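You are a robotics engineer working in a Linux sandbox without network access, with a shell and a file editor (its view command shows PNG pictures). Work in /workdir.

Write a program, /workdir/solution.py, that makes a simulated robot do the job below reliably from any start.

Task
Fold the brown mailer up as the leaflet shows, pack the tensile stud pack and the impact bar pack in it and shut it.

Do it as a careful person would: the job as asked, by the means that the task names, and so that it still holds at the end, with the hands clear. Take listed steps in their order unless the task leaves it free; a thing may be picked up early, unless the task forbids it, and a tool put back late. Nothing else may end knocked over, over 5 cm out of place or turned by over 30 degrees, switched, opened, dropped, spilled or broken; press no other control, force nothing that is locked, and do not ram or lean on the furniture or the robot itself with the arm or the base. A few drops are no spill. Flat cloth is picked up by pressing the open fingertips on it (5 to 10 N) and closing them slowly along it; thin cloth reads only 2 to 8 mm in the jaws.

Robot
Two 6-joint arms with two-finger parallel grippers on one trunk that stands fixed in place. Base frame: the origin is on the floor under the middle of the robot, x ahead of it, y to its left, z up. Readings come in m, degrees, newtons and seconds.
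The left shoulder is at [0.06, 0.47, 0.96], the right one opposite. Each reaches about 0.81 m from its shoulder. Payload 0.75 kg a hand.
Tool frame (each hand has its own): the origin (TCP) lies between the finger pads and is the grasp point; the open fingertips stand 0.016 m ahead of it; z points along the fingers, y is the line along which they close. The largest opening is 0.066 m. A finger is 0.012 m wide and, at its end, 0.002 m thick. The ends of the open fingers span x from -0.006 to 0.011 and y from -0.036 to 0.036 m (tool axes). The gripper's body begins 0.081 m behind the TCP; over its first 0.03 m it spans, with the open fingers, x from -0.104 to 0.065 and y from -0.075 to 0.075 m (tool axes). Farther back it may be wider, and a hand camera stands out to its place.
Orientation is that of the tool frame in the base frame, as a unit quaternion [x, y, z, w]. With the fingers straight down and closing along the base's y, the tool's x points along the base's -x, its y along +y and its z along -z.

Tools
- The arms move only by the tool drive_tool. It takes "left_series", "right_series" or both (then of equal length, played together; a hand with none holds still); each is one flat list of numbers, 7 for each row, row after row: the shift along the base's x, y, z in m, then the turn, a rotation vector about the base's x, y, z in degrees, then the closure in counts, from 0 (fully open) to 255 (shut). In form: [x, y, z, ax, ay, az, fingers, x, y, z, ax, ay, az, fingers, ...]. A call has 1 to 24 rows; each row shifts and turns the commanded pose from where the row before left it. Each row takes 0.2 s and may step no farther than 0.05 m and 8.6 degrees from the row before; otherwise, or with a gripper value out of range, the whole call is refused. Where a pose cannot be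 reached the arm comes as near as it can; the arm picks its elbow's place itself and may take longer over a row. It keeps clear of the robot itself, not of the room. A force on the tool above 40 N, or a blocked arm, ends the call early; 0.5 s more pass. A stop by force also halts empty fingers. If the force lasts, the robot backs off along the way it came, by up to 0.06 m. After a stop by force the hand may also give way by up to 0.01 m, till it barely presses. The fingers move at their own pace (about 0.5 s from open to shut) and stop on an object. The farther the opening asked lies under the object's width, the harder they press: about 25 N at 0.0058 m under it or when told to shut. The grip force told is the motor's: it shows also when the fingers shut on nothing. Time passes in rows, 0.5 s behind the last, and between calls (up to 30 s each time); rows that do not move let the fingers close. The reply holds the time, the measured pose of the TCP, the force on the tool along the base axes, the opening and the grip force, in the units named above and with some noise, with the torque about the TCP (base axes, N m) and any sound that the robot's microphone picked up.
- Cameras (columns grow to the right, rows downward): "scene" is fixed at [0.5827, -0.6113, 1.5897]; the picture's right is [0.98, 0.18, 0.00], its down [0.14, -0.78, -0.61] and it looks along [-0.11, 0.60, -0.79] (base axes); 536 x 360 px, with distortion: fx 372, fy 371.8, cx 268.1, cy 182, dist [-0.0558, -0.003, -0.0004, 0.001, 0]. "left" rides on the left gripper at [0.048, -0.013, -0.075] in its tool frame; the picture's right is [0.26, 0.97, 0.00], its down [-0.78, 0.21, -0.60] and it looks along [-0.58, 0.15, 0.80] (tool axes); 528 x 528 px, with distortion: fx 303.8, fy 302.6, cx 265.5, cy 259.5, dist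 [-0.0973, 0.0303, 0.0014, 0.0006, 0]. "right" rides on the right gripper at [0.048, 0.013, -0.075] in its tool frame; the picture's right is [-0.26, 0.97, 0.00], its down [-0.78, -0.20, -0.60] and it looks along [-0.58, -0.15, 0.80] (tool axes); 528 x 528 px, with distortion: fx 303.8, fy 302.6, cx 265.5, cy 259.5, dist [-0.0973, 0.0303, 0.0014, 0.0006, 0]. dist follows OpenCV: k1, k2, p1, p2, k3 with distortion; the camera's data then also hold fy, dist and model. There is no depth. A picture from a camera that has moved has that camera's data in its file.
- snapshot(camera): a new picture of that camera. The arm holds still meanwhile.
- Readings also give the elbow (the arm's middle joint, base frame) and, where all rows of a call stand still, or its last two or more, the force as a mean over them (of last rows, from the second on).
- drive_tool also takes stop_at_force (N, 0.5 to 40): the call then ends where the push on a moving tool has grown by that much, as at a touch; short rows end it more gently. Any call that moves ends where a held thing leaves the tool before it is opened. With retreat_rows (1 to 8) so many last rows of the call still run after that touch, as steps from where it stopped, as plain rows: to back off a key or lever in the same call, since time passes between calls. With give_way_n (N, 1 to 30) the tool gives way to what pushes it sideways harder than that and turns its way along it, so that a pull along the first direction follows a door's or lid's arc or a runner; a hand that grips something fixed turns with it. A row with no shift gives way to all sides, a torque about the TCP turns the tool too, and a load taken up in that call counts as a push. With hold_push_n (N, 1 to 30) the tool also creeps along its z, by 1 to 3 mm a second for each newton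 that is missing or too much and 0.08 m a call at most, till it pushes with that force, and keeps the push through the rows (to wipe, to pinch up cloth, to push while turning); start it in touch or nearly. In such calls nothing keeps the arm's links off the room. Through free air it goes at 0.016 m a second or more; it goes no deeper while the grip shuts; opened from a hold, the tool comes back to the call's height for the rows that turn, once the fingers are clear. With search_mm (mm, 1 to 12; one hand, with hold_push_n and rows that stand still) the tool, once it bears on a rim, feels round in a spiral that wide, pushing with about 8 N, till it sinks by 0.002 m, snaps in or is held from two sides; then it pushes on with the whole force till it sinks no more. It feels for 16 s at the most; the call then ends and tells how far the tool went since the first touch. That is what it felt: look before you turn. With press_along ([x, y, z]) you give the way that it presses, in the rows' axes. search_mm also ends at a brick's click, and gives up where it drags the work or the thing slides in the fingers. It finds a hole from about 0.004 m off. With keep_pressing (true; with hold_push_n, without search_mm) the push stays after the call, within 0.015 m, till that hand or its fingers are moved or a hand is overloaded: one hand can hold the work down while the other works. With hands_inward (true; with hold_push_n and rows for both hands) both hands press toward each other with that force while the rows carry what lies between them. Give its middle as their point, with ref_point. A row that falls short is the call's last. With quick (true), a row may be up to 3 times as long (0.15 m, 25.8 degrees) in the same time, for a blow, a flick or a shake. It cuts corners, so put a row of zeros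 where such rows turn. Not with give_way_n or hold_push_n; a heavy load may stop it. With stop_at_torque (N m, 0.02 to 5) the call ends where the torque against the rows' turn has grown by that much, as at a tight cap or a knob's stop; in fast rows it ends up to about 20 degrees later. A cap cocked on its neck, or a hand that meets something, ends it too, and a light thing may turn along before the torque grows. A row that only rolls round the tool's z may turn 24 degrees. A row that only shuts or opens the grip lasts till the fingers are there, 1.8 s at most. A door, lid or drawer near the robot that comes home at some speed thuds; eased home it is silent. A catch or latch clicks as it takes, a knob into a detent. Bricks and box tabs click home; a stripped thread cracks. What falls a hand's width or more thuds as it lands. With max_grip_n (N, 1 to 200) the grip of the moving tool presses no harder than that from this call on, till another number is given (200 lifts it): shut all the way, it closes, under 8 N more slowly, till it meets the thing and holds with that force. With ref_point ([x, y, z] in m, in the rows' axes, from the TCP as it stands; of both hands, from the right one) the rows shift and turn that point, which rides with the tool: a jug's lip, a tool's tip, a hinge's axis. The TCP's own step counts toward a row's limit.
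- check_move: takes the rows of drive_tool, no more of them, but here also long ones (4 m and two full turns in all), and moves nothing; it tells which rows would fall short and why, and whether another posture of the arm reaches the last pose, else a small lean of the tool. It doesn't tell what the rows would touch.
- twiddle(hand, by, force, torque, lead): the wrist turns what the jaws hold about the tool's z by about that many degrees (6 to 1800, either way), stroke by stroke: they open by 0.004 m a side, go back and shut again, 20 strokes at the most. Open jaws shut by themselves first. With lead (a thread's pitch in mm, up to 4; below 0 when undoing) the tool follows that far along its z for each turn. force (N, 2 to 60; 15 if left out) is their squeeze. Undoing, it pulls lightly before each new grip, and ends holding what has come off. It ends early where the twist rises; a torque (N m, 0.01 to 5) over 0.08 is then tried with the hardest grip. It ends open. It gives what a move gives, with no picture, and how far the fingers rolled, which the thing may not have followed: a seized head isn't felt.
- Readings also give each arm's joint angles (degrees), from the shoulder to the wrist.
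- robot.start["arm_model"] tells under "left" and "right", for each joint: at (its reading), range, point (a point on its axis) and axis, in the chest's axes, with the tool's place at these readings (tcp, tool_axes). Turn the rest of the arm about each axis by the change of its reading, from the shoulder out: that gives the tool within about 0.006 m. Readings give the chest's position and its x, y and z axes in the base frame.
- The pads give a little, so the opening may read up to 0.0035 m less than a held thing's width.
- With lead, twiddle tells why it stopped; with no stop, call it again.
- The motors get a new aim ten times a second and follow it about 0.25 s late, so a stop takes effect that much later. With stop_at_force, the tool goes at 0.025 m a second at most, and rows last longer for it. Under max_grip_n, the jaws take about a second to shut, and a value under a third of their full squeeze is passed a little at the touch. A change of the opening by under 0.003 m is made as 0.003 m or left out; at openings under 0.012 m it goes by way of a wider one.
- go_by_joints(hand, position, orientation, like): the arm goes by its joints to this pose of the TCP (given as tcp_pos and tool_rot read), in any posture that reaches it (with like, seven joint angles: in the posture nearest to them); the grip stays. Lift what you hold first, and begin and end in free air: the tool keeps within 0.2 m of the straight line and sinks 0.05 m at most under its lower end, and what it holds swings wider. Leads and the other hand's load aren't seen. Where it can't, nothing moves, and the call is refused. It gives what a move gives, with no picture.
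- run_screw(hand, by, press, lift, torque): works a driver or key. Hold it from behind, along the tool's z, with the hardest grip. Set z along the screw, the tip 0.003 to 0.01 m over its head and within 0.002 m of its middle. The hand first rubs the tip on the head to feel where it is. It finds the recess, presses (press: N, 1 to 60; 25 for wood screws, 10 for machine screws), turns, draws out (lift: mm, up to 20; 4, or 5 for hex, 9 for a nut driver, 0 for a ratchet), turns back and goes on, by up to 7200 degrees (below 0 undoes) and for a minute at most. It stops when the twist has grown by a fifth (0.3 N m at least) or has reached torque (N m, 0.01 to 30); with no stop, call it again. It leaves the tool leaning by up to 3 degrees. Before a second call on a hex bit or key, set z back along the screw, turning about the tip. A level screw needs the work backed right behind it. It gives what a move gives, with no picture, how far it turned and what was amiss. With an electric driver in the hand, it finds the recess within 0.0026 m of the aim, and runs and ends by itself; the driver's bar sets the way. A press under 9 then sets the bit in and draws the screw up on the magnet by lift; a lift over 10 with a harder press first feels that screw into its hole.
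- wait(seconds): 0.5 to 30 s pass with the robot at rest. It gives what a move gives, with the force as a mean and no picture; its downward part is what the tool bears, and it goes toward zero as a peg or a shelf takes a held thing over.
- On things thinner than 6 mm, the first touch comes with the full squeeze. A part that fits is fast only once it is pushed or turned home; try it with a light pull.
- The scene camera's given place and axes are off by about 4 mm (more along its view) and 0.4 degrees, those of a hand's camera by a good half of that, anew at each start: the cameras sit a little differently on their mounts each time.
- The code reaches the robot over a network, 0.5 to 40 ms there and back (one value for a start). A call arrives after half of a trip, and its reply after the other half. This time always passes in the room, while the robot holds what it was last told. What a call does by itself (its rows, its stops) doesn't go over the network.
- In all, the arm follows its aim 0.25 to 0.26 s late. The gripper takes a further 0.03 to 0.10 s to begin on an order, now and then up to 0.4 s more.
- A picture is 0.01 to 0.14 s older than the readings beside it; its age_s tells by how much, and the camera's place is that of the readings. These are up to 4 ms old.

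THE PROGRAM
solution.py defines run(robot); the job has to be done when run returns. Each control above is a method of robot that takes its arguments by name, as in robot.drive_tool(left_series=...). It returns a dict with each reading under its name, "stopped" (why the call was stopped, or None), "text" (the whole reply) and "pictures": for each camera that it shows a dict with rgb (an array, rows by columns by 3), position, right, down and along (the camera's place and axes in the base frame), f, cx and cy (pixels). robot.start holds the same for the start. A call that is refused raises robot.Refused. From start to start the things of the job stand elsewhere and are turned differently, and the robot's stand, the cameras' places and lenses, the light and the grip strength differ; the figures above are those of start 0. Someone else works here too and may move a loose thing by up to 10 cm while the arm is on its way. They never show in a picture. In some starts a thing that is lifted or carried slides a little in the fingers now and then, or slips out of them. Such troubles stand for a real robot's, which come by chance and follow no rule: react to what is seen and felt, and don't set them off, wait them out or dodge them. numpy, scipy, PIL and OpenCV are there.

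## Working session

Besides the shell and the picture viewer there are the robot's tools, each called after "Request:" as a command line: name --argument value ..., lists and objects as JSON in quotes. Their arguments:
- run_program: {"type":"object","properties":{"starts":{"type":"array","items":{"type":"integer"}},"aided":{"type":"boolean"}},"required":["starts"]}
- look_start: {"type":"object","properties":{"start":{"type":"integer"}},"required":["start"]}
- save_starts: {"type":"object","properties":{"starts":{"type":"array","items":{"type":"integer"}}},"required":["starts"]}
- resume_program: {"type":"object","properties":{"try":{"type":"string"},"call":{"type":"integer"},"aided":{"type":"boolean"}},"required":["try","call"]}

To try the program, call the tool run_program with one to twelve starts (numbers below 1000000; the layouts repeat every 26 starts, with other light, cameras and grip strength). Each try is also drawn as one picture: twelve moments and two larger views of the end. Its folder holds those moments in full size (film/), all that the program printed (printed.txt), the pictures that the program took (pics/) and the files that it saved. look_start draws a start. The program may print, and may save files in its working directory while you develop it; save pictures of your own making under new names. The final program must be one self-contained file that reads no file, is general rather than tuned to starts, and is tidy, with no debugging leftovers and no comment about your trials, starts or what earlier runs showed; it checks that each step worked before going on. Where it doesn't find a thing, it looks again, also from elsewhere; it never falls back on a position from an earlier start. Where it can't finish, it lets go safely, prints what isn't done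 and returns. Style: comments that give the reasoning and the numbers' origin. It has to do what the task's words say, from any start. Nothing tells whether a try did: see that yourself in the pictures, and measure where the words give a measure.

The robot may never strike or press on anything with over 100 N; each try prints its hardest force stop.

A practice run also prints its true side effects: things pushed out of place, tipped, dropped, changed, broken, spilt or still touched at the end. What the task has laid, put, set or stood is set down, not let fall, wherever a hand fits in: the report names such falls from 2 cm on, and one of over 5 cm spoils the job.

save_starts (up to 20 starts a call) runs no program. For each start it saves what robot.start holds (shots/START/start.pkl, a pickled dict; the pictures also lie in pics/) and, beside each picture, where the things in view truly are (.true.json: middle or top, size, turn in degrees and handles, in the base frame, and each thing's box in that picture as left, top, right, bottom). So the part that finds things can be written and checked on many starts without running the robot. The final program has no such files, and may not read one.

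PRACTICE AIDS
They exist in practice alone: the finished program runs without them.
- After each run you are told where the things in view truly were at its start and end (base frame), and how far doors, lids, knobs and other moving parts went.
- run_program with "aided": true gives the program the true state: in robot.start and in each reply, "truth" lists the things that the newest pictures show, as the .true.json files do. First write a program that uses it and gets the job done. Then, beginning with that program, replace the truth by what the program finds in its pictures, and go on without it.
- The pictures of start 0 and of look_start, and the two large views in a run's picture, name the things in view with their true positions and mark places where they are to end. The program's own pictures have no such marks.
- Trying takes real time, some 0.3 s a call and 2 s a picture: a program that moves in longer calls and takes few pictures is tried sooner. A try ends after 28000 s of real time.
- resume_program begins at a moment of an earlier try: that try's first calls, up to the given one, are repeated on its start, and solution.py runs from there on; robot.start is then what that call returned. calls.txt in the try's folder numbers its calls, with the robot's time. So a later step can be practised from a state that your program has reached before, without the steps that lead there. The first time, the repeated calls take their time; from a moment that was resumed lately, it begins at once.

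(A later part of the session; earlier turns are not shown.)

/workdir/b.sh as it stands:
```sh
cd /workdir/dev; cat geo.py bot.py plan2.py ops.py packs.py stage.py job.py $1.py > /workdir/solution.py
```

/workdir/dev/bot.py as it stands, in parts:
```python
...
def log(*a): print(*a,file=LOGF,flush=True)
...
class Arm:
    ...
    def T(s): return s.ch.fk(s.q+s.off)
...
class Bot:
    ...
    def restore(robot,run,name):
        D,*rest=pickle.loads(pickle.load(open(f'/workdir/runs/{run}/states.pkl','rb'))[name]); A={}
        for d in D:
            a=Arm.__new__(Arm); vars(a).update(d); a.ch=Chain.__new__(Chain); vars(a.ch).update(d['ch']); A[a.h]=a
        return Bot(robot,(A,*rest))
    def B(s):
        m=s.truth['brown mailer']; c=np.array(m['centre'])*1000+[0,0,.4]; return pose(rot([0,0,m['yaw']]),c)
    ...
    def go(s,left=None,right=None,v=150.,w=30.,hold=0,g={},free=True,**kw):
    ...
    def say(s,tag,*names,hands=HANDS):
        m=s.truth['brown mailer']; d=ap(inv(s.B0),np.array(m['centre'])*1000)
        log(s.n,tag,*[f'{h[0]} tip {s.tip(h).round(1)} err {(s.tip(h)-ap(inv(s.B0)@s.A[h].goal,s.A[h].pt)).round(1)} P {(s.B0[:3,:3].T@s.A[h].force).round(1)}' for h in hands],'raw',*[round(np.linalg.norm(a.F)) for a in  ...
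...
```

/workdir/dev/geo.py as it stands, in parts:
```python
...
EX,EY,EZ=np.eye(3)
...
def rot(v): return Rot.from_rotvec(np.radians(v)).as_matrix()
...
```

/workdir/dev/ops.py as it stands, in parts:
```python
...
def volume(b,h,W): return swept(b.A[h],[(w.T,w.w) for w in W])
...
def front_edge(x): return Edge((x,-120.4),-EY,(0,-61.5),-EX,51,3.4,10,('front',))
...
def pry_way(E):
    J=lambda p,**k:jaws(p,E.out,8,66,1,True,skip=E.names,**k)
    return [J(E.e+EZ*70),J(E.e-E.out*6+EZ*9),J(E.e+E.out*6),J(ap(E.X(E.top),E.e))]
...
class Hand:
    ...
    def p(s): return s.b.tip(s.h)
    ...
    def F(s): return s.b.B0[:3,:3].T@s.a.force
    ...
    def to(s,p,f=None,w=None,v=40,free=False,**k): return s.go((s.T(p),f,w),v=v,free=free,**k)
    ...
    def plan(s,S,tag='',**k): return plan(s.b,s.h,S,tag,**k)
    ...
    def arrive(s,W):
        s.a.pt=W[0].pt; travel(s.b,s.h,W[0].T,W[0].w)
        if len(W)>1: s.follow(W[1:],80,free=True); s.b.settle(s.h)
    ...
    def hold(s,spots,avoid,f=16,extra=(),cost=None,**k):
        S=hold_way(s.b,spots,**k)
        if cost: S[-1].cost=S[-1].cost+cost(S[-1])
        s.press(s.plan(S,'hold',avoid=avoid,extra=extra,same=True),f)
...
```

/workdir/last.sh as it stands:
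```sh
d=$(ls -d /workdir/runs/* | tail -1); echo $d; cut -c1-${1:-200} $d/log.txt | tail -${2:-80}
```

```bash
cd /workdir/runs; ls -l --time-style=full-iso 079_start*/log.txt 079_start*/calls.txt | cut -c30-; cut -c1-190 079_start19/log.txt | tail -42; echo; tail -22 079_start4/log.txt | cut -c1-190
```

```text
7 1970-01-01 00:00:00.000000000 +0000 079_start19/calls.txt
2 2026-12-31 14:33:44.194577572 +0000 079_start19/log.txt
6 1970-01-01 00:00:00.000000000 +0000 079_start4/calls.txt
5 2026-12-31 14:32:34.405998709 +0000 079_start4/log.txt
2 1970-01-01 00:00:00.000000000 +0000 079_start8/calls.txt
7 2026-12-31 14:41:05.826017401 +0000 079_start8/log.txt
plan pry left 0 {}
plan back left 13 {'body': 11}
plan hold right 5 {}
33 hold w=0 r tip [ 10.7 -48.1   1.2] err [ 0.7 -0.1 -1.4] P [  1.8  -3.9 -11.8] raw 2 17 box [ 0.  0. -0.] -43.0 0
37 top w=66 l tip [-110.3  219.5    4.4] err [-0.3  0.3  3. ] P [ 1.6  0.  -8.2] raw 16 16 box [ 0.  0. -0.] -43.0 0 back=-0.0 lid=-0.0 bearL=0.0
42 push w=66 l tip [-113.2  224.9    1.8] err [ 0.1 -0.2  0. ] P [ 2.5 -6.  -3.5] raw 11 22 box [ 0.  0. -0.] -43.0 0 back=0.0 lid=-0.0 bearL=0.0
43 pry w=66 l tip [-113.2  188.8  102.1] err [ 0.  -0.9  0.4] P [ 1.  -5.4 -1.7] raw 8 20 box [ 1.  1. -0.] -43.0 0 back=28.7 lid=13.6 bearL=0.0
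46 pried w=66 l tip [-116.9  224.2  140.4] err [0.4 1.8 1.1] P [-1.  -1.   0.1] raw 6 19 box [ 1.  1. -0.] -43.0 0 back=5.9 lid=-1.8 bearL=0.0?
MARK priedB call 46
plan back left 15 {'body': 11}
52 lift w=0 l tip [-110.6  199.5   73.3] err [ 0.7  5.8 -0.7] P [-1.2 -4.6  0.4] raw 11 20 box [ 1.  1. -0.] -43.0 0 back=24.2 lid=9.2 bearL=0.0
53 up w=0 l tip [-108.7   80.   142.9] err [ 2.6 -2.9 -0.5] P [-4.7  1.4  6.2] raw 8 19 box [1. 1. 1.] -43.0 0 back=70.6 lid=18.6 bearL=0.0
55 over 107.0 f 13 w=0 l tip [-29.8  54.4  22.3] err [ 5.2 31.7 -7.7] P [ -3.2 -15.   -9. ] raw 19 25 box [-0. -1. -0.] -42.0 0 back=105.9 lid=-10.3 bearL=0.0
56 over 105.8 f 17 w=0 l tip [-35.7  57.8  12.5] err [-0.7  5.3 -9.1] P [ -4.1 -10.6  -3.4] raw 13 26 box [-0. -1. -0.] -42.0 0 back=101.2 lid=-2.4 bearL=0.0
57 over 122.5 f 21 w=0 l tip [-38.   59.7   2.7] err [-3.   3.  -9.4] P [ -4.3 -12.4  -5.8] raw 16 27 box [-1. -1.  1.] -42.0 0 back=87.7 lid=1.8 bearL=0.0
60 held 121.4 w=0 l tip [-37.9  59.9   2.6] err [ 0.1  0.1 -0.1] P [ -2.   -9.2 -13.5] raw 22 25 box [-1. -1.  1.] -42.0 0 back=86.6 lid=1.8 bearL=0.0
65 end w=0 l tip [-141.5  189.6  263.1] err [ 0.2 -0.9  0.5] P [-0.5  0.2 -0.1] raw 4 11 box [ -2. -32.  -0.] -31.0 0 back=50.6 lid=0.8 bearL=-0.1
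DONE back {'back': 51}
MARK front call 67
===== front
position front [(np.float64(385.0), np.float64(45.0), -86)]
plan shift left 14 {'plate': 12}
plan shift right 0 {}
resync left 4.8 0.4
88 shift l tip [ 48.3 119.6   5.4] err [-2.4  1.8  1.4] P [ -0.    4.2 -13.4] r tip [167.7 -46.    2. ] err [ 3.5 -1.6  0.5] P [-1.9 -5.4 -6.6] raw 18 13 box [72. 49.  1.] -70.0 0
shifted [ -1.53 -21.95] 16.000000000000007
position front [(np.float64(385.0), np.float64(45.0), -86)]
plan shift left 0 {}
plan shift right 0 {}
resync left 4.2 0.7
111 shift l tip [-111.9   57.3    3.4] err [3.6 1.3 1.4] P [  5.1   5.9 -14.7] r tip [132.5 -12.4   0.7] err [1.9 2.2 0.9] P [ -1.7  -2.5 -10.4] raw 18 12 box [10. 18. -0.] -84.0 0
shifted [ 2.92 -1.21] 1.9999999999999996
front pry [20]
122 hold w=0 l tip [27.3 36.2  6.6] err [2.3 1.2 3.8] P [ -0.2   0.2 -19. ] raw 19 7 box [ 1.  1. -0.] -84.0 0
128 top w=66 r tip [  50.7 -114.7    0.7] err [ 0.7 -0.3 -0.7] P [-2.1  1.1 -3.3] raw 19 6 box [ 1.  1. -0.] -84.0 0 front=-0.0 fearR=0.0
133 push w=66 r tip [  50.8 -118.8   -1.9] err [ 0.2 -0.1 -0.1] P [1.3 9.7 3.8] raw 22 8 box [ 1.  1. -0.] -84.0 0 front=0.0 fearR=0.0
134 pry w=66 r tip [ 60.  -78.5  42.2] err [ 9.4 18.4 -1.8] P [-1.3  0.8 -0.6] raw 20 5 box [ 1.  1. -0.] -84.0 0 front=0.1 fearR=0.0
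139 push w=66 r tip [  50.5 -118.6   -2.2] err [ 0.1 -0.1 -0.1] P [-2.6 11.7 -0.8] raw 21 7 box [ 1.  1. -0.] -84.0 0 front=0.0 fearR=0.0
140 pry w=66 r tip [ 60.2 -77.7  42.3] err [ 9.9 19.  -1.4] P [-2.9  1.5 -3.5] raw 19 6 box [ 1.  1. -0.] -83.0 0 front=0.2 fearR=0.0
143 pried w=66 r tip [  49.6 -123.3  104.5] err [-0.7 -2.6  0.5] P [-3.8  2.9 -3.7] raw 22 6 box [ 1.  1. -0.] -83.0 0 front=0.2 fearR=0.0
MARK pried call 144
STOPPED File "solution.py", line 873, in job File "solution.py", line 867, in <lambda> File "solution.py", line 626, in front File "solution.py", line 686, in need

MARK priedB call 62
plan back left 16 {'body': 11}
65 lift w=0 l tip [-111.5  199.3   76.7] err [-0.1  5.9  2.3] P [ 0.7 -3.9 -4.5] raw 13 20 box [0. 0. 1.] -51.0 0 back=24.7 lid=9.5 bearL=0.0
66 up w=0 l tip [-109.9   81.3  145.6] err [ 1.4 -1.1  2.2] P [-1.5 -1.3  0.8] raw 5 20 box [0. 0. 1.] -51.0 0 back=74.9 lid=9.9 bearL=0.0
68 over 135.9 f 13 w=0 l tip [-33.7  23.3  36.2] err [1.3 0.6 6.3] P [  2.3  -4.2 -15. ] raw 21 21 box [ 0.  0. -0.] -51.0 0 back=136.3 lid=-23.8 bearL=-2.4
69 over 137.4 f 17 w=0 l tip [-33.5  22.1  35.3] err [1.5 1.8 2.6] P [ -0.6  -6.4 -14. ] raw 16 24 box [ 0.  0. -0.] -51.0 0 back=138.1 lid=-26.7 bearL=-6.7
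70 over 141.9 f 21 w=0 l tip [-33.3  19.5  32.1] err [1.7 0.3 0.4] P [ -2.4  -6.6 -14.3] raw 22 22 box [ 0.  0. -0.] -51.0 0 back=142.5 lid=-33.7 bearL=-15.6
73 held 144.3 w=0 l tip [-33.6  18.   30.5] err [-0.3 -1.5 -1.6] P [  1.4  -5.2 -12.9] raw 16 22 box [ 1.  1. -0.] -51.0 0 back=145.2 lid=-37.8 bearL=-25.0
resync left 4.7 1.1
78 end w=0 l tip [-230.5  143.7  262.1] err [ 2.5 -4.  -0.5] P [-2.3  1.2  2.7] raw 9 11 box [ 0.  0. -0.] -51.0 0 back=82.7 lid=-15.5 bearL=-11.1
DONE back {'bearL': -11, 'back': 83, 'lid': -16, 'bearR': -11}
MARK front call 80
===== front
front pry [13]
resync left 4.9 1.0
90 hold w=0 l tip [ 9.  -0.8  4.6] err [ 1.  -0.8  1. ] P [ -0.6  -0.3 -13. ] raw 19 3 box [ 0.  0. -0.] -51.0 0
96 top w=66 r tip [  50.6 -112.9    2.9] err [0.6 1.5 1.5] P [-0.3  0.2 -1.9] raw 19 10 box [ 0.  0. -0.] -51.0 0 front=-0.0 fearR=0.0
101 push w=66 r tip [  51.6 -122.2    0.2] err [-0.  -0.1  0.2] P [-0.3 10.5 -3.9] raw 21 2 box [ 0.  0. -0.] -51.0 0 front=-0.0 fearR=0.0
102 pry w=66 r tip [ 60.2 -90.2  47.4] err [ 8.6 10.   1.6] P [-1.8  2.1 -2.5] raw 21 11 box [ 1.  1. -0.] -50.0 0 front=0.6 fearR=0.0
105 pried w=66 r tip [  51.4 -122.9  105.8] err [-0.2  1.3 -0.3] P [0.2 0.6 0.3] raw 20 6 box [ 1.  1. -0.] -50.0 0 front=0.6 fearR=0.0
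MARK pried call 106
STOPPED File "solution.py", line 873, in job File "solution.py", line 867, in <lambda> File "solution.py", line 626, in front File "solution.py", line 686, in need
```

```bash
cd /workdir/runs; cut -c1-190 079_start8/log.txt | tail -92
```

```text
DONE back {'back': 82, 'bearL': -9, 'lid': -11, 'bearR': -9}
MARK front call 59
===== front
position front [(np.float64(385.0), np.float64(55.0), -86)]
plan shift left 13 {'plate': 14}
plan shift right 3 {}
79 shift l tip [29.2 70.7  2.7] err [-2.6 -3.8  0.9] P [  4.9   1.9 -12.6] r tip [140.8 -93.1   2.3] err [4.  0.3 0.2] P [-3.3  0.4 -8.1] raw 18 11 box [49.  6. -0.] -66.0 0
shifted [ -2.53 -21.88] 20.000000000000007
position front [(np.float64(385.0), np.float64(55.0), -86)]
plan shift left 1 {}
plan shift right 0 {}
98 shift l tip [-110.6   61.1    1.6] err [-0.2 -2.4  1.3] P [  0.7   5.2 -11.5] r tip [130.6 -25.6   1.7] err [ 0.4 -1.5  1. ] P [-0.4 -3.3 -9.4] raw 20 12 box [10. 16. -1.] -84.0 0
shifted [ 1.79 -3.13] 1.9999999999999996
front pry [27, 23]
111 hold w=0 l tip [26.1  0.5  1. ] err [-1.9  0.5 -1.4] P [ -3.1  -2.1 -17. ] raw 19 6 box [-1.  0. -1.] -84.0 0
115 top w=66 r tip [  70.2 -114.9   -0.2] err [ 0.2 -0.5 -1.6] P [ 3.5 -2.1  2.6] raw 19 10 box [-1.  0. -1.] -84.0 0 front=-0.0 fearR=0.0
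120 push w=66 r tip [  69.5 -121.1   -2.9] err [-0.2  0.1 -0.1] P [8.3 5.2 6.4] raw 19 6 box [-1.  0. -1.] -84.0 0 front=0.0 fearR=0.0
121 pry w=66 r tip [ 78.8 -81.1  42. ] err [ 9.1 18.3 -0.9] P [ 5.3 -3.6  4.2] raw 21 5 box [-1.  0. -1.] -83.0 0 front=0.1 fearR=0.0
126 push w=66 r tip [  69.7 -120.1   -3.1] err [-0.   0.1 -0. ] P [4.5 7.5 1.8] raw 20 23 box [-2.  0. -1.] -83.0 0 front=0.0 fearR=0.0
127 pry w=66 r tip [  69.2 -104.5   38.2] err [-0.4 -6.1 -4.5] P [5.8 4.8 5.6] raw 20 11 box [-2.  0. -1.] -83.0 0 front=44.3 fearR=0.0
130 pried w=66 r tip [  68.2 -122.3  102.8] err [-1.5  0.  -0.3] P [ 3.  -1.4  2.5] raw 21 7 box [-2.  0. -1.] -83.0 0 front=17.1 fearR=0.0
MARK pried call 131
plan front right 9 {'plate': 14}
plan hold left 21 {'body': 2}
138 hold w=0 l tip [-19.6  27.2   2.6] err [ 0.4 -0.8 -0.3] P [ -2.1  -1.2 -18.8] raw 20 5 box [-2.  0. -1.] -83.0 0
141 up w=44 r tip [ 76.2 -71.4  47.3] err [-1.8 -0.2  0.4] P [-1.3  5.8 -6.1] raw 20 15 box [-2.  1. -1.] -83.0 0 front=77.5 fearR=0.0
142 over w=14 r tip [ 72.2 -30.7  32.6] err [ 1.8  2.2 -0.1] P [-1.9  2.  -5.8] raw 21 9 box [-3.  1. -1.] -82.0 0 front=132.0 fearR=0.0
143 over 140.6 f 9 w=14 r tip [ 72.1 -26.1  28.4] err [2.1 0.7 1.4] P [ -2.3   4.3 -11. ] raw 19 19 box [-3.  1. -1.] -82.0 0 front=139.6 fearR=-7.8
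144 over 146.3 f 13 w=15 r tip [ 71.9 -23.3  24.8] err [ 1.9  0.4 -0.4] P [ -2.1   5.7 -13.5] raw 21 18 box [-3.  1. -1.] -82.0 0 front=145.2 fearR=-23.4
145 over 151.4 f 17 w=15 r tip [ 71.9 -20.8  21.6] err [1.9 0.5 0.2] P [ -2.    5.9 -17.8] raw 22 20 box [-3.  1. -1.] -82.0 0 front=150.7 fearR=-41.2
146 over 159.2 f 19 w=14 r tip [ 71.9 -18.2  15.9] err [ 1.9  1.  -2.4] P [  1.1   3.  -15.6] raw 20 15 box [-3.  1. -1.] -82.0 0 front=159.2 fearR=-71.7
149 held 160.2 w=14 r tip [ 71.7 -17.9  15.1] err [-0.2  0.3 -0.7] P [  2.1   1.5 -13.4] raw 19 15 box [-3.  1. -1.] -82.0 0 front=160.1 fearR=-74.8
152 end w=50 r tip [ 78.1 -93.5 113.7] err [0.1 0.7 0.3] P [ 2.  -1.7  1.4] raw 18 6 box [-3.  1. -1.] -82.0 0 front=95.9 fearR=-42.7
DONE front {'back': 75, 'bearL': -9, 'lid': -12, 'bearR': -9, 'front': 96, 'fearL': -43, 'fearR': -43}
MARK ears call 156
===== ears
position sides [(np.float64(385.0), np.float64(55.0), -86)]
plan shift left 0 {}
plan shift right 0 {}
171 shift l tip [-125.3    8.6    3.2] err [ 1.1 -2.2  0.3] P [ -0.1   4.1 -11.8] r tip [129.5  -7.6   2.8] err [ 0.6 -0.5 -0.1] P [ -2.5  -0.  -12.1] raw 17 12 box [ 2.  1. -0.] -86.0 0
shifted [ 1.86 -2.13] 0.0
plan bearR right 14 {'body': 14}
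plan fearR right 9 {'touch': 7}
plan hold left 4 {}
185 hold w=0 l tip [-50.1   0.8   1.1] err [-0.1  0.8 -1. ] P [  0.3  -0.1 -11.8] raw 11 6 box [-0. -0. -1.] -86.0 0
191 bearR0 w=0 r tip [72.7 31.8 35.6] err [ 0.1 -0.7  1. ] P [-3.8  3.1 -1.9] raw 14 11 box [-0. -0. -1.] -86.0 0 bearR=124.6 back=71.6
192 bearR1 w=0 r tip [62.7 43.6 31.7] err [ 1.2  1.9 -0.5] P [-3.3  2.7 -2.1] raw 12 10 box [-0. -0. -1.] -86.0 0 bearR=144.6 back=67.8
193 bearR2 w=0 r tip [58.4 44.7 30.4] err [-0.5 -0.3 -0.9] P [ 0.2  0.1 -0.6] raw 13 12 box [-0. -0. -1.] -86.0 0 bearR=149.3 back=67.8
195 held w=0 r tip [56.6 45.2 30.3] err [-2.3  0.2 -1. ] P [ 1.7 -0.9  0.8] raw 12 5 box [-0. -0. -1.] -86.0 0 bearR=151.1 back=67.8
198 end w=0 r tip [180.6  32.5  67.3] err [ 0.8 -0.   0.9] P [-0.9  0.4 -1.8] raw 12 12 box [-0. -0. -1.] -86.0 0 bearR=90.4 back=67.8
plan fearR right 7 {'touch': 7}
203 fearR0 w=0 r tip [ 87.1 -18.1  20.2] err [ 8.7  0.8 -1.6] P [-6.4  0.9 -5.1] raw 15 24 box [-10.  24.   1.] -72.0 1 fearR=19.8 front=106.7
204 fearR1 w=0 r tip [ 83.2 -13.4  22.9] err [20.3 16.2  0. ] P [-14.1   0.2 -14.8] raw 20 32 box [-13.  25.   3.] -71.0 2 fearR=20.0 front=115.2
205 fearR2 w=0 r tip [ 58.4 -34.7  22.4] err [-1.6 -1.6 -0.9] P [-1.4 -0.4 -2. ] raw 11 14 box [-13.  27.  -1.] -70.0 0 fearR=1.1 front=112.0
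207 held w=0 r tip [ 57.1 -34.5  22.1] err [-2.9 -1.4 -1.2] P [-2.8  0.8 -3.5] raw 14 6 box [-13.  27.  -1.] -69.0 0 fearR=1.1 front=113.0
210 end w=0 r tip [161.5 -29.6  86. ] err [1.9 1.5 0.6] P [-2.6  1.1 -3.8] raw 12 11 box [-13.  27.  -1.] -69.0 0 fearR=1.9 front=96.1
plan bearL left 25 {'finger': 1, 'body': 6, 'touch': 7}
plan fearL left 14 {}
plan hold right 7 {'body': 14}
222 hold w=0 r tip [50.4  0.9  3.7] err [0.4 0.9 0.8] P [ 1.4 -2.4 -9.1] raw 7 15 box [ 1. -1. -0.] -69.0 0
227 bearL0 w=0 l tip [-71.4  35.6  38. ] err [1.4 1.1 1.6] P [ 4.3  2.1 -3.2] raw 9 15 box [ 1. -1. -0.] -69.0 0 bearL=129.9 back=70.3
228 bearL1 w=0 l tip [-60.1  43.7  35.1] err [1.6 0.2 1.7] P [ 2.1  1.5 -5.8] raw 7 13 box [ 1. -1. -0.] -69.0 0 bearL=147.6 back=68.7
229 bearL2 w=0 l tip [-60.7  47.2  29.8] err [-1.9 -0.  -2.3] P [-4.5 -1.7  2.8] raw 6 16 box [ 1. -1. -0.] -69.0 0 bearL=151.8 back=68.4
231 held w=0 l tip [-62.8  46.9  27.6] err [-3.9 -0.3 -4.5] P [-2.9 -1.4  0.7] raw 3 13 box [ 1. -1. -0.] -69.0 0 bearL=151.1 back=68.4
234 end w=0 l tip [-178.    35.1   69.4] err [1.1 0.7 1.2] P [ 1.3  0.6 -4. ] raw 10 13 box [ 1. -1. -0.] -69.0 0 bearL=90.3 back=68.4
plan fearL left 12 {}
239 fearL0 w=0 l tip [-76.4 -21.7  21.6] err [ 2.1 -3.  -0.1] P [0.5 0.6 4.4] raw 12 12 box [11. 15. -0.] -80.0 0 fearL=-4.4 front=120.3
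240 fearL1 w=0 l tip [-59.9 -30.2  25.2] err [ 2.6 -0.1  2.4] P [1.  0.6 3.5] raw 11 15 box [11. 15. -0.] -80.0 0 fearL=-4.5 front=114.0
241 fearL2 w=0 l tip [-55.6 -32.3  26.5] err [3.8 1.6 3.3] P [2.7 1.1 2.4] raw 11 17 box [11. 15. -0.] -80.0 0 fearL=-4.5 front=112.1
243 held w=0 l tip [-53.3 -32.9  26.4] err [6.2 1.  3.2] P [1.9 1.2 0.5] raw 5 13 box [11. 15. -0.] -80.0 0 fearL=-4.6? front=112.2
246 end w=0 l tip [-148.8  -21.    89.8] err [0.1 1.5 0. ] P [-0.7 -0.7  2.5] raw 8 13 box [11. 15. -0.] -80.0 0 fearL=-4.6? front=96.2
DONE ears {'back': 69, 'bearL': 90, 'lid': -13, 'bearR': 90, 'front': 96, 'fearL': -5}
MARK sideR call 251
===== sideR
plan pry right 0 {}
plan lift right 1 {}
plan hold left 1 {}
259 hold w=0 l tip [1.2 0.2 2.6] err [1.2 0.2 0.5] P [ -1.1  -0.7 -16.2] raw 18 4 box [-0.  0. -0.] -81.0 0
263 top w=66 r tip [215.1   0.1   2.5] err [-0.6  0.1  1.1] P [ 0.3 -0.2 -2.6] raw 18 7 box [-0.  0. -0.] -81.0 0 outerR=0.0 topR=-0.0 innerR=0.0 front=96.2 back=68.6
268 push w=66 r tip [222.   -1.7  -0.5] err [ 0.1 -0.   0. ] P [-9.5  0.4 -2.8] raw 20 12 box [-0.  0. -0.] -81.0 0 outerR=0.0 topR=-0.0 innerR=0.0 front=96.2 back=68.6
269 pry w=66 r tip [194.7  -2.1  50.4] err [-3.4 -0.4  0.9] P [-4.2 -0.3 -2.7] raw 18 14 box [-0.  0. -0.] -81.0 0 outerR=-0.0 topR=15.3 innerR=43.4 front=95.9 back=68.6
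272 pried w=66 r tip [224.    0.1 108.8] err [0.7 1.8 0.5] P [-0.  -0.7 -0.1] raw 15 5 box [-0.  0. -0.] -81.0 0 outerR=0.0 topR=0.9 innerR=17.0 front=95.9 back=68.6
plan lift right 1 {}
277 lift w=0 r tip [76.  -4.4 94.6] err [-3.7 -4.4  0.3] P [-0.5  1.1  0.4] raw 18 14 box [-0.  0. -0.] -81.0 0 outerR=0.1 topR=2.0 innerR=17.9 front=91.2 back=68.6
280 rest w=0 r tip [209.9   0.1 126.3] err [0.2 0.1 0.8] P [-0.5  1.   0.3] raw 18 13 box [-0.  0. -0.] -81.0 0 outerR=0.1 topR=2.0 innerR=17.9 front=91.2 back=68.6
plan brace left 0 {}
287 braced w=0 r tip [211.   -1.  128.3] err [ 1.4 -1.   2.7] P [-1.3  1.8 -0.6] raw 7 3 box [-4.  9. -0.] -84.0 0 outerR=0.1 topR=2.0 innerR=17.9 front=91.2 back=82.4
MARK upR call 287
plan roll right 17 {'table': 5, 'body': 9}
  ODD 289 ['stopped in row 5 (right hand): the force on the tool passed its limit at 43 N (the readings are from after the stop); the commanded pose is now the measured one']
STOP 289 stopped in row 5 (right hand): the force on the tool passed its limit at 43 N (the readings are from after the stop); the commanded pose is now the measured one
STOPPED File "solution.py", line 873, in job File "solution.py", line 869, in <lambda> File "solution.py", line 647, in side File "solution.py", line 570, in arrive File "solution.py", line 
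```

```bash
cd /workdir; cat > dev/e47.py <<'E'
def main(robot):
    b=Bot.restore(robot,'079_start19','pried'); b.B0=b.B(); s=Hand(b,'right'); o=s.other; x=50; E=front_edge(x); out=E.out; s.names=('front',)
    P=s.plan(pry_way(E),avoid=(),same=True); log('side',np.degrees(np.arcsin(P[0].R[0,2])),P[0].R[:,0])
    o.hold([(x-dx,y,dx/40) for dx in(25,42) for y in(0,20,35)],volume(b,s.h,P),21); s.arrive(P[:2]); e=E.e.copy()
    s.to(e-out*6+EZ*2.8,f=(0,0,-2),v=20,hold=1); e[2]=s.p[2]-2.8; s.say('top'); s.go((s.T(e-out*6+EZ*7),O,None),v=30,free=False); R0=s.R
    def st(): return f'({s.p[1]:.1f},{s.p[2]-e[2]:.1f}) F({s.F[1]:.0f},{s.F[2]:.0f}) a={b.ang["front"]}'
    for dl,ft in((0,10),(0,16),(-8,10),(-8,16),(8,10),(8,16),(-16,12),(16,12)):
        R=rot(EX*dl)@R0; T=lambda p:s.T(p,R); L=[]
        s.go((T(e+out*6+EZ*7),O,None),v=50); s.to(e+out*6,f=(0,0,-3),v=15,hold=1); L.append(st())
        s.to(e-out*1.5,f=-out*ft-EZ*3,v=15,hold=1); L.append(st()); p=s.p; s.to(p,f=-out*ft,hold=1); L.append(st())
        for z in(2,4,7,11):
            s.to(p+EZ*z-out*z*z/118,f=-out*ft+EZ*z/4,v=15); L.append(st())
            if s.p[1]>p[1]+6: break
        s.go((T(p+out*4+EZ*11),O,None),v=40,free=False); log(dl,ft,*L)
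E
sh b.sh e47
```

```text
(no output)
```

Request:
resume_program --try "079_start19" --call 144 --aided true

```text
start 19: the program ran to its end; ended at 330 s after 69 calls; force stops 1, the hardest at 40 N; side effects: sp mailer is still touched; sp mailer front is still touched; picture: runs/080_start19/film.png
truly, at the start (base frame, m): brown mailer middle [0.299, 0.062, 0.741], turned -43.0 degrees; tensile stud pack middle [0.626, -0.254, 0.756], turned -167.0 degrees; brown mailer inside top [0.302, 0.065, 0.743], turned -43.0 degrees; impact bar pack middle [0.604, -0.16, 0.756], turned -167.0 degrees; brown mailer back wall middle [0.361, 0.129, 0.741], turned to -0.0 degrees (shut 90.0, open 0.0); brown mailer right back ear middle [0.45, 0.045, 0.741], turned to 0.0 degrees (shut 90.0, open 0.0); brown mailer right outer wall middle [0.393, -0.025, 0.741], turned to 0.0 degrees (shut 90.0, open 0.0); brown mailer lid middle [0.422, 0.194, 0.741], turned to -0.0 degrees (shut 90.0, open 0.0); brown mailer front wall middle [0.238, -0.005, 0.741], turned to 0.0 degrees (shut 90.0, open 0.0); brown mailer left back ear middle [0.271, 0.211, 0.741], turned to 0.0 degrees (shut 90.0, open 0.0); brown mailer left outer wall middle [0.206, 0.149, 0.741], turned to 0.0 degrees (shut 90.0, open 0.0); brown mailer right wall top middle [0.417, -0.047, 0.741], turned to 0.0 degrees (shut 90.0, open 0.0); brown mailer right lid wing middle [0.503, 0.121, 0.741], turned to 0.0 degrees (shut 90.0, open 0.0); brown mailer right front ear middle [0.328, -0.087, 0.741], turned to -0.0 degrees (shut 90.0, open 0.0); brown mailer left wall top middle [0.182, 0.171, 0.741], turned to 0.0 degrees (shut 90.0, open 0.0); brown mailer right inner wall middle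 [0.441, -0.069, 0.741], turned to 0.0 degrees (shut 90.0, open 0.0)
truly, at the end (base frame, m): brown mailer middle [0.409, 0.04, 0.741], turned -73.0 degrees; tensile stud pack middle [0.628, -0.254, 0.756], turned -167.0 degrees; brown mailer inside top [0.413, 0.041, 0.743], turned -73.0 degrees; impact bar pack middle [0.607, -0.16, 0.756], turned -167.0 degrees; brown mailer front wall middle [0.323, 0.013, 0.741], turned to -0.0 degrees (shut 90.0, open 0.0); brown mailer back wall middle [0.487, 0.064, 0.763], turned to 46.3 degrees (shut 90.0, open 0.0); brown mailer right front ear middle [0.36, -0.104, 0.742], turned to 0.0 degrees (shut 90.0, open 0.0); brown mailer left outer wall middle [0.371, 0.162, 0.742], turned to 0.2 degrees (shut 90.0, open 0.0); brown mailer right outer wall middle [0.448, -0.082, 0.742], turned to 0.1 degrees (shut 90.0, open 0.0); brown mailer left back ear middle [0.45, 0.181, 0.762], turned to -0.1 degrees (shut 90.0, open 0.0); brown mailer right back ear middle [0.523, -0.052, 0.762], turned to 0.2 degrees (shut 90.0, open 0.0); brown mailer lid middle [0.546, 0.083, 0.827], turned to -0.2 degrees (shut 90.0, open 0.0); brown mailer left wall top middle [0.361, 0.193, 0.742], turned to 0.2 degrees (shut 90.0, open 0.0); brown mailer right wall top middle [0.458, -0.114, 0.742], turned to 0.0 degrees (shut 90.0, open 0.0); brown mailer left lid wing middle [0.514, 0.187, 0.829], turned to 1.2 degrees (shut 90.0, open 0.0); brown mailer right lid wing middle [0.58, -0.02, 0.828], turned to -1.3 degrees (shut 90.0, open 0.0)
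truly, parts that move: brown mailer back wall turns from 90 (shut) to 0 (open) degrees: -0 at the start, -0 to 105.9 on the way, 46.3 at the end; brown mailer right back ear turns from 90 (shut) to 0 (open) degrees: 0 at the start, 0 to 0.2 on the way, 0.2 at the end; brown mailer right outer wall turns from 90 (shut) to 0 (open) degrees: 0 at the start, 0 to 0.5 on the way, 0.1 at the end; brown mailer lid turns from 90 (shut) to 0 (open) degrees: -0 at the start, -10.3 to 18.6 on the way, -0.2 at the end; brown mailer front wall turns from 90 (shut) to 0 (open) degrees: 0 at the start, 0 to 12.1 on the way, -0 at the end; brown mailer left back ear turns from 90 (shut) to 0 (open) degrees: 0 at the start, -0.1 to 0 on the way, -0.1 at the end; brown mailer left outer wall turns from 90 (shut) to 0 (open) degrees: 0 at the start, 0 to 1.1 on the way, 0.2 at the end; brown mailer right wall top turns from 90 (shut) to 0 (open) degrees: 0 at the start, 0 to 0.1 on the way, 0 at the end
```

```bash
cd /workdir; sh last.sh 260
```

```text
/workdir/runs/080_start19
side 0.0 [-1.  0.  0.]
plan hold left 6 {}
resync left 5.3 0.6
resync left 7.2 0.8
155 hold w=0 l tip [10.  37.5  6.6] err [2.  2.5 3.8] P [ -0.   -0.1 -20.3] raw 19 6 box [ 1.  1. -0.] -83.0 0
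162 top w=66 r tip [  48.6 -113.2    1.1] err [-1.4  1.2 -0.3] P [ 1.3 -1.   0. ] raw 20 5 box [ 1.  1. -0.] -83.0 0 front=0.0
0 10 (-125.9,-0.2) F(-1,-1) a=-0.0 (-117.8,-0.1) F(9,-0) a=-0.0 (-117.8,-0.0) F(10,1) a=-0.0 (-117.9,-0.2) F(10,3) a=0.0 (-117.9,1.3) F(10,4) a=1.4 (-117.7,4.5) F(10,4) a=4.5 (-117.1,10.0) F(10,4) a=9.9
0 16 (-126.4,-0.1) F(-1,-1) a=0.4 (-117.1,0.1) F(16,-3) a=0.4 (-109.4,0.2) F(13,1) a=0.9 (-103.9,0.4) F(10,5) a=1.3
-8 10 (-125.9,2.5) F(0,-5) a=-0.0 (-103.5,0.9) F(6,0) a=0.0 (-103.2,1.2) F(10,12) a=0.2 (-101.5,2.8) F(10,11) a=1.9 (-101.3,4.8) F(10,11) a=3.9 (-68.2,15.4) F(1,-5) a=0.9
-8 16 (-126.3,2.8) F(1,-7) a=-0.0 (-100.0,0.8) F(11,1) a=-0.0 (-91.1,0.6) F(15,10) a=0.0 (-88.0,0.4) F(14,11) a=0.1
8 10 (-126.2,-0.2) F(0,-4) a=1.2 (-89.6,0.3) F(-1,2) a=1.2 (-88.0,0.3) F(9,-8) a=0.4 (-87.3,1.5) F(10,-7) a=1.6 (-87.3,4.2) F(10,-7) a=4.3 (-86.8,7.8) F(10,-7) a=7.8 (-86.4,11.6) F(10,-6) a=11.5
8 16 (-127.5,-0.3) F(0,-3) a=0.0 (-87.2,0.6) F(5,1) a=-0.0 (-86.6,0.9) F(16,-12) a=-0.0 (-86.9,1.6) F(16,-9) a=0.9 (-86.4,4.9) F(16,-10) a=4.2 (-85.6,8.0) F(16,-10) a=7.4 (-84.6,12.7) F(16,-10) a=12.1
resync right 8.5 0.7
  ODD 213 ['stopped in row 3 (right hand): the force on the tool passed its limit at 40 N (the readings are from after the stop); the commanded pose is now the measured one']
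STOP 213 stopped in row 3 (right hand): the force on the tool passed its limit at 40 N (the readings are from after the stop); the commanded pose is now the measured one
STOPPED File "solution.py", line 561, in to File "solution.py", line 560, in go File "solution.py", line 253, in go File "solution.py", line 234, in drive
```

```bash
cd /workdir/runs; for d in 079_start19 079_start4 079_start8; do head -17 $d/log.txt | cut -c1-150 | grep -v MARK | sed -n '1,16p' | awk 'NR%2==1{a=$0} NR%8==0{print a; print}'; done; ls 079_start8/pics | wc -l
```

```text
cal left 103 0.24 [ 59.  17. 116. -18.  23.  83.]
   [-0.75 -0.91  0.83  2.38 -0.12  2.47  3.68 -1.82 -0.07  0.01  0.04 -0.01] rms 0.52
   [-0.05 -0.15 -0.07  1.75 -1.02 -3.85  0.78 -0.37 -0.25 -0.19  0.01 -0.02] rms 0.54
cal right 130 0.21 [64. 27. 97. 15. 23. 67.]
cal left 109 0.23 [ 55.  27.  97. -14.  29.  78.]
   [-1.74 -0.17 -0.33  3.58  2.47  1.97 -0.98  1.97  1.16 -0.03  0.18 -0.01] rms 0.76
cal right 100 0.3 [58. 28. 95. 14. 20. 65.]
   [-1.26  0.01 -0.28  2.06  2.2   0.08  1.68  1.02 -1.41 -0.01  0.2   0.  ] rms 0.69
cal left 108 0.25 [ 58.  14. 119. -18.  21.  86.]
   [-1.11 -0.03 -0.45  2.24  1.51 -0.59  0.27  2.22  0.11 -0.05  0.12  0.  ] rms 0.46
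cal right 113 0.16 [63. 30. 91. 14. 23. 68.]
   [-0.23 -0.01 -0.39  0.45  1.35 -1.42 -0.08 -2.19 -2.5  -0.23  0.16 -0.01] rms 0.73
86
```

```bash
cd /workdir; ls runs/079_start8/pics/*.png | xargs -n1 basename | tr '\n' ' '; ls runs/077_start4/pics runs/078_start4/pics | tr '\n' ' '; cat crop.sh
```

```text
000_left.png 000_right.png 000_scene.png 006_left.png 009_left.png 011_left.png 014_left.png 018_right.png 020_right.png 023_right.png 027_right.png 029_scene.png 030_scene.png 051_scene.png 065_scene.png 071_scene.png 073_scene.png 074_scene.png 099_scene.png 102_scene.png 121_scene.png 127_scene.png 155_scene.png 177_scene.png 180_scene.png 184_scene.png 185_scene.png 202_scene.png 209_scene.png 227_scene.png 230_scene.png 240_scene.png 243_scene.png 246_scene.png 265_scene.png 268_scene.png 278_scene.png 281_scene.png 286_scene.png 287_scene.png 308_scene.png 316_scene.png 323_scene.png runs/077_start4/pics: 534_scene.json 534_scene.png 536_scene.json 536_scene.png 538_scene.json 538_scene.png 540_scene.json 540_scene.png 545_scene.json 545_scene.png 546_left.json 546_left.png 547_right.json 547_right.png  runs/078_start4/pics: 411_scene.json 411_scene.png 412_scene.json 412_scene.png 413_scene.json 413_scene.png 421_scene.json 421_scene.png 428_right.json 428_right.png 430_scene.json 430_scene.png 436_scene.json 436_scene.png 437_right.json 437_right.png 439_scene.json 439_scene.png 442_scene.json 442_scene.png 447_scene.json 447_scene.png 455_right.json 455_right.png 457_scene.json 457_scene.png 461_scene.json 461_scene.png 462_right.json 462_right.png 464_scene.json 464_scene.png 467_scene.json 467_scene.png 471_scene.json 471_scene.png # sh crop.sh x0 y0 x1 y1 scale cols files...  -> view/m.png
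python3 - "$@" <<'P'
import sys,cv2
sys.path.insert(0,'/workdir'); from mont import mont
x0,y0,x1,y1=map(int,sys.argv[1:5]); sc=float(sys.argv[5]); ims=[]
for f in sys.argv[7:]:
    i=cv2.resize(cv2.imread(f)[y0:y1,x0:x1],None,fx=sc,fy=sc,interpolation=cv2.INTER_CUBIC); cv2.putText(i,f.split('/')[-1],(3,14),0,0.45,(0,255,255),1); ims.append(i)
cv2.imwrite('/workdir/view/m.png',mont(ims,int(sys.argv[6])))
P
```

```bash
cd /workdir; p=runs/079_start8/pics; sh crop.sh 40 40 380 300 1.8 3 $p/029_scene.png $p/051_scene.png $p/074_scene.png $p/155_scene.png $p/286_scene.png runs/078_start4/pics/471_scene.png runs/077_start4/pics/534_scene.png runs/077_start4/pics/545_scene.png $(ls runs/076_start4/pics/*scene.png | sed -n 4p)
```

```text
(no output)
```

View /workdir/view/m.png

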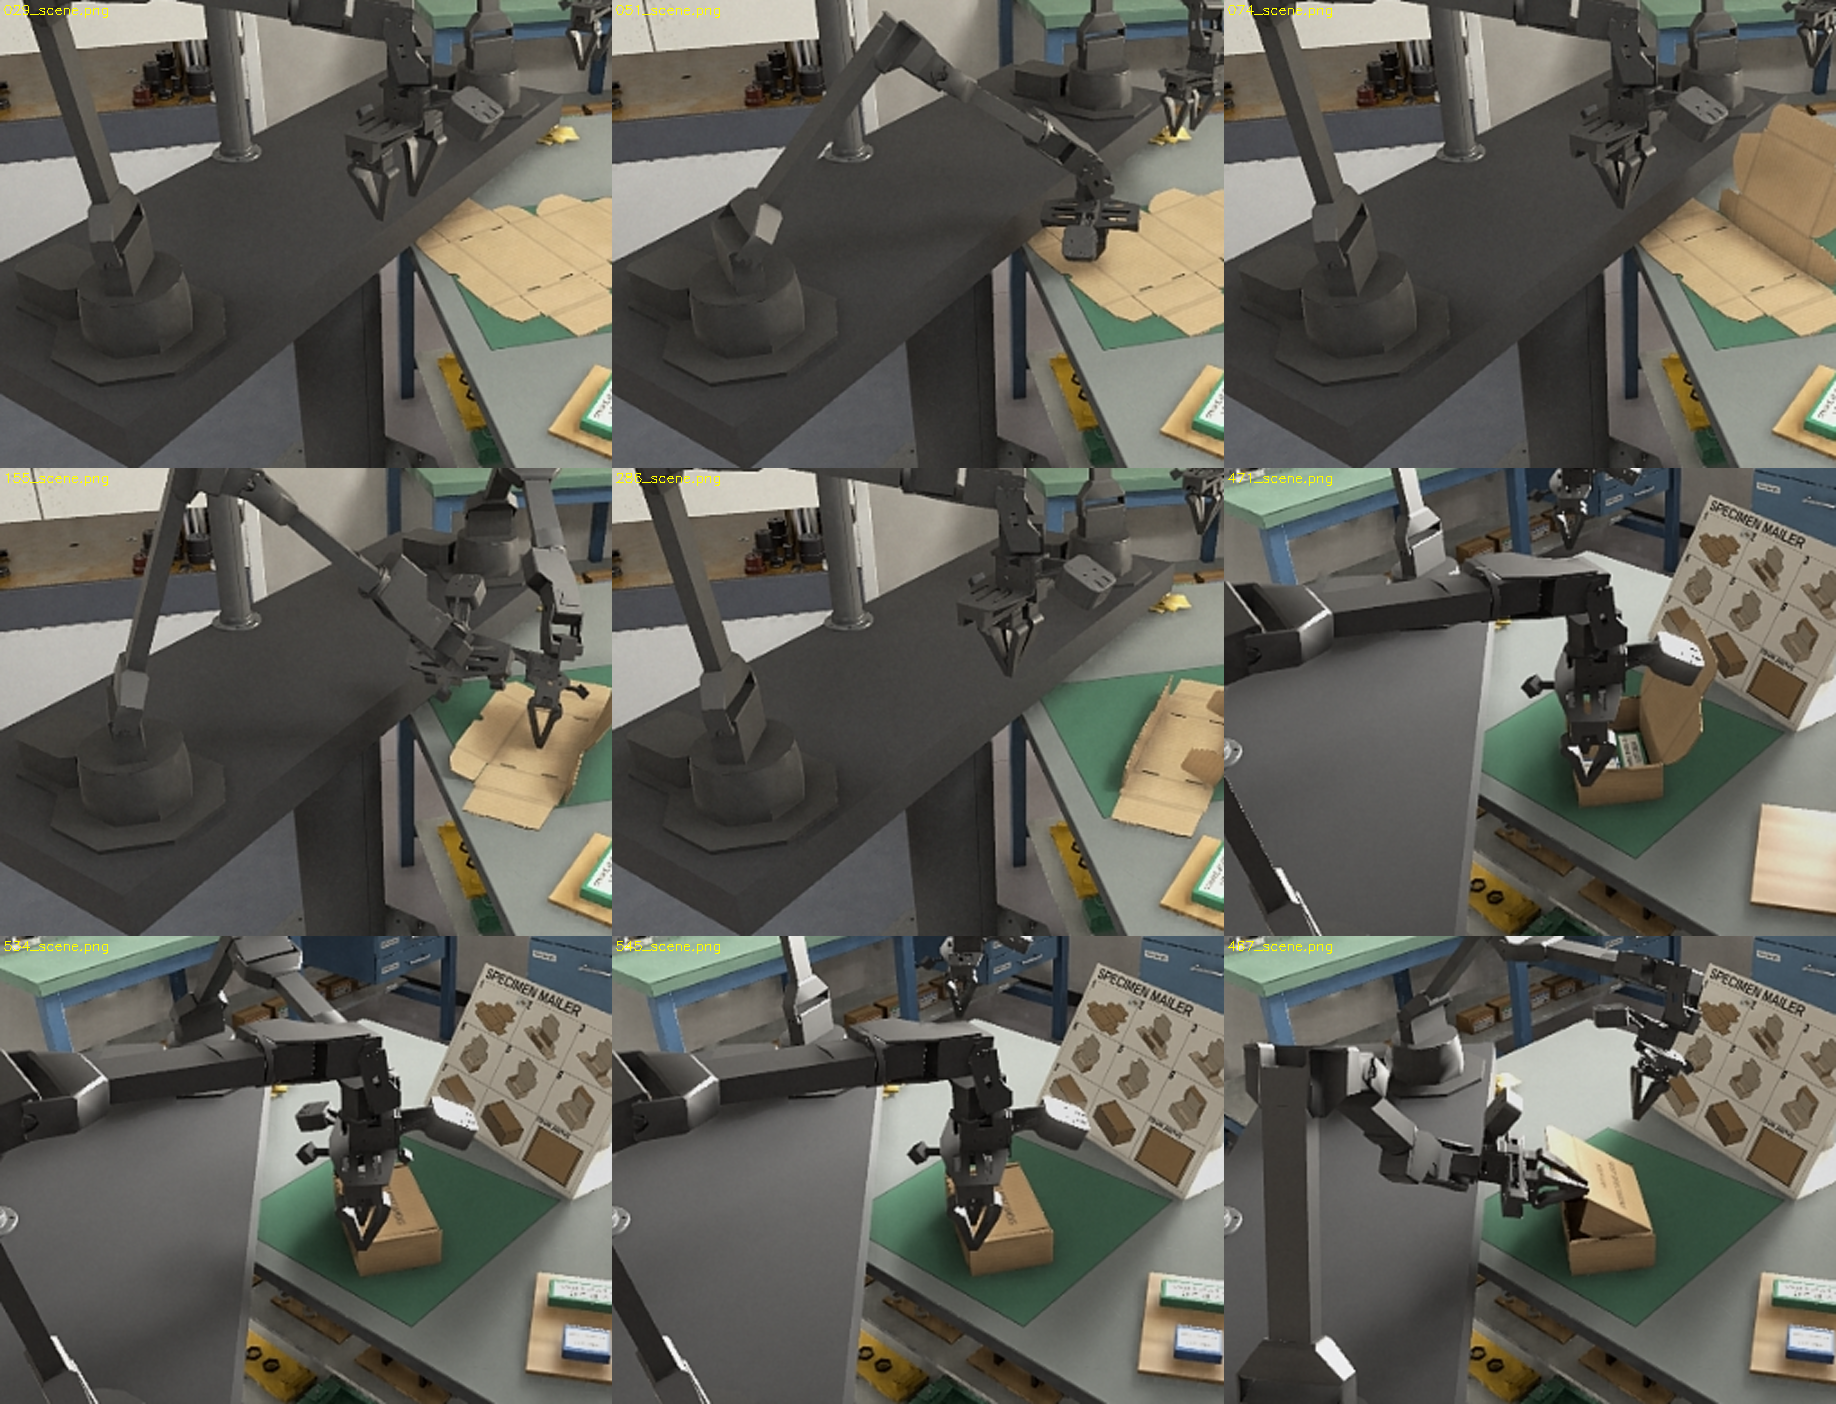

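```bash
cd /workdir; p=runs/079_start8/pics; sh crop.sh 0 0 528 528 1 3 $p/006_left.png $p/020_right.png runs/079_start19/pics/009_left.png runs/077_start4/pics/546_left.png runs/078_start4/pics/428_right.png runs/078_start4/pics/455_right.png
```

```text
[ WARN:0@0.020] global loadsave.cpp:275 findDecoder imread_('runs/079_start19/pics/009_left.png'): can't open/read file: check file path/integrity
Traceback (most recent call last):
  File "<stdin>", line 5, in <module>
TypeError: 'NoneType' object is not subscriptable
```

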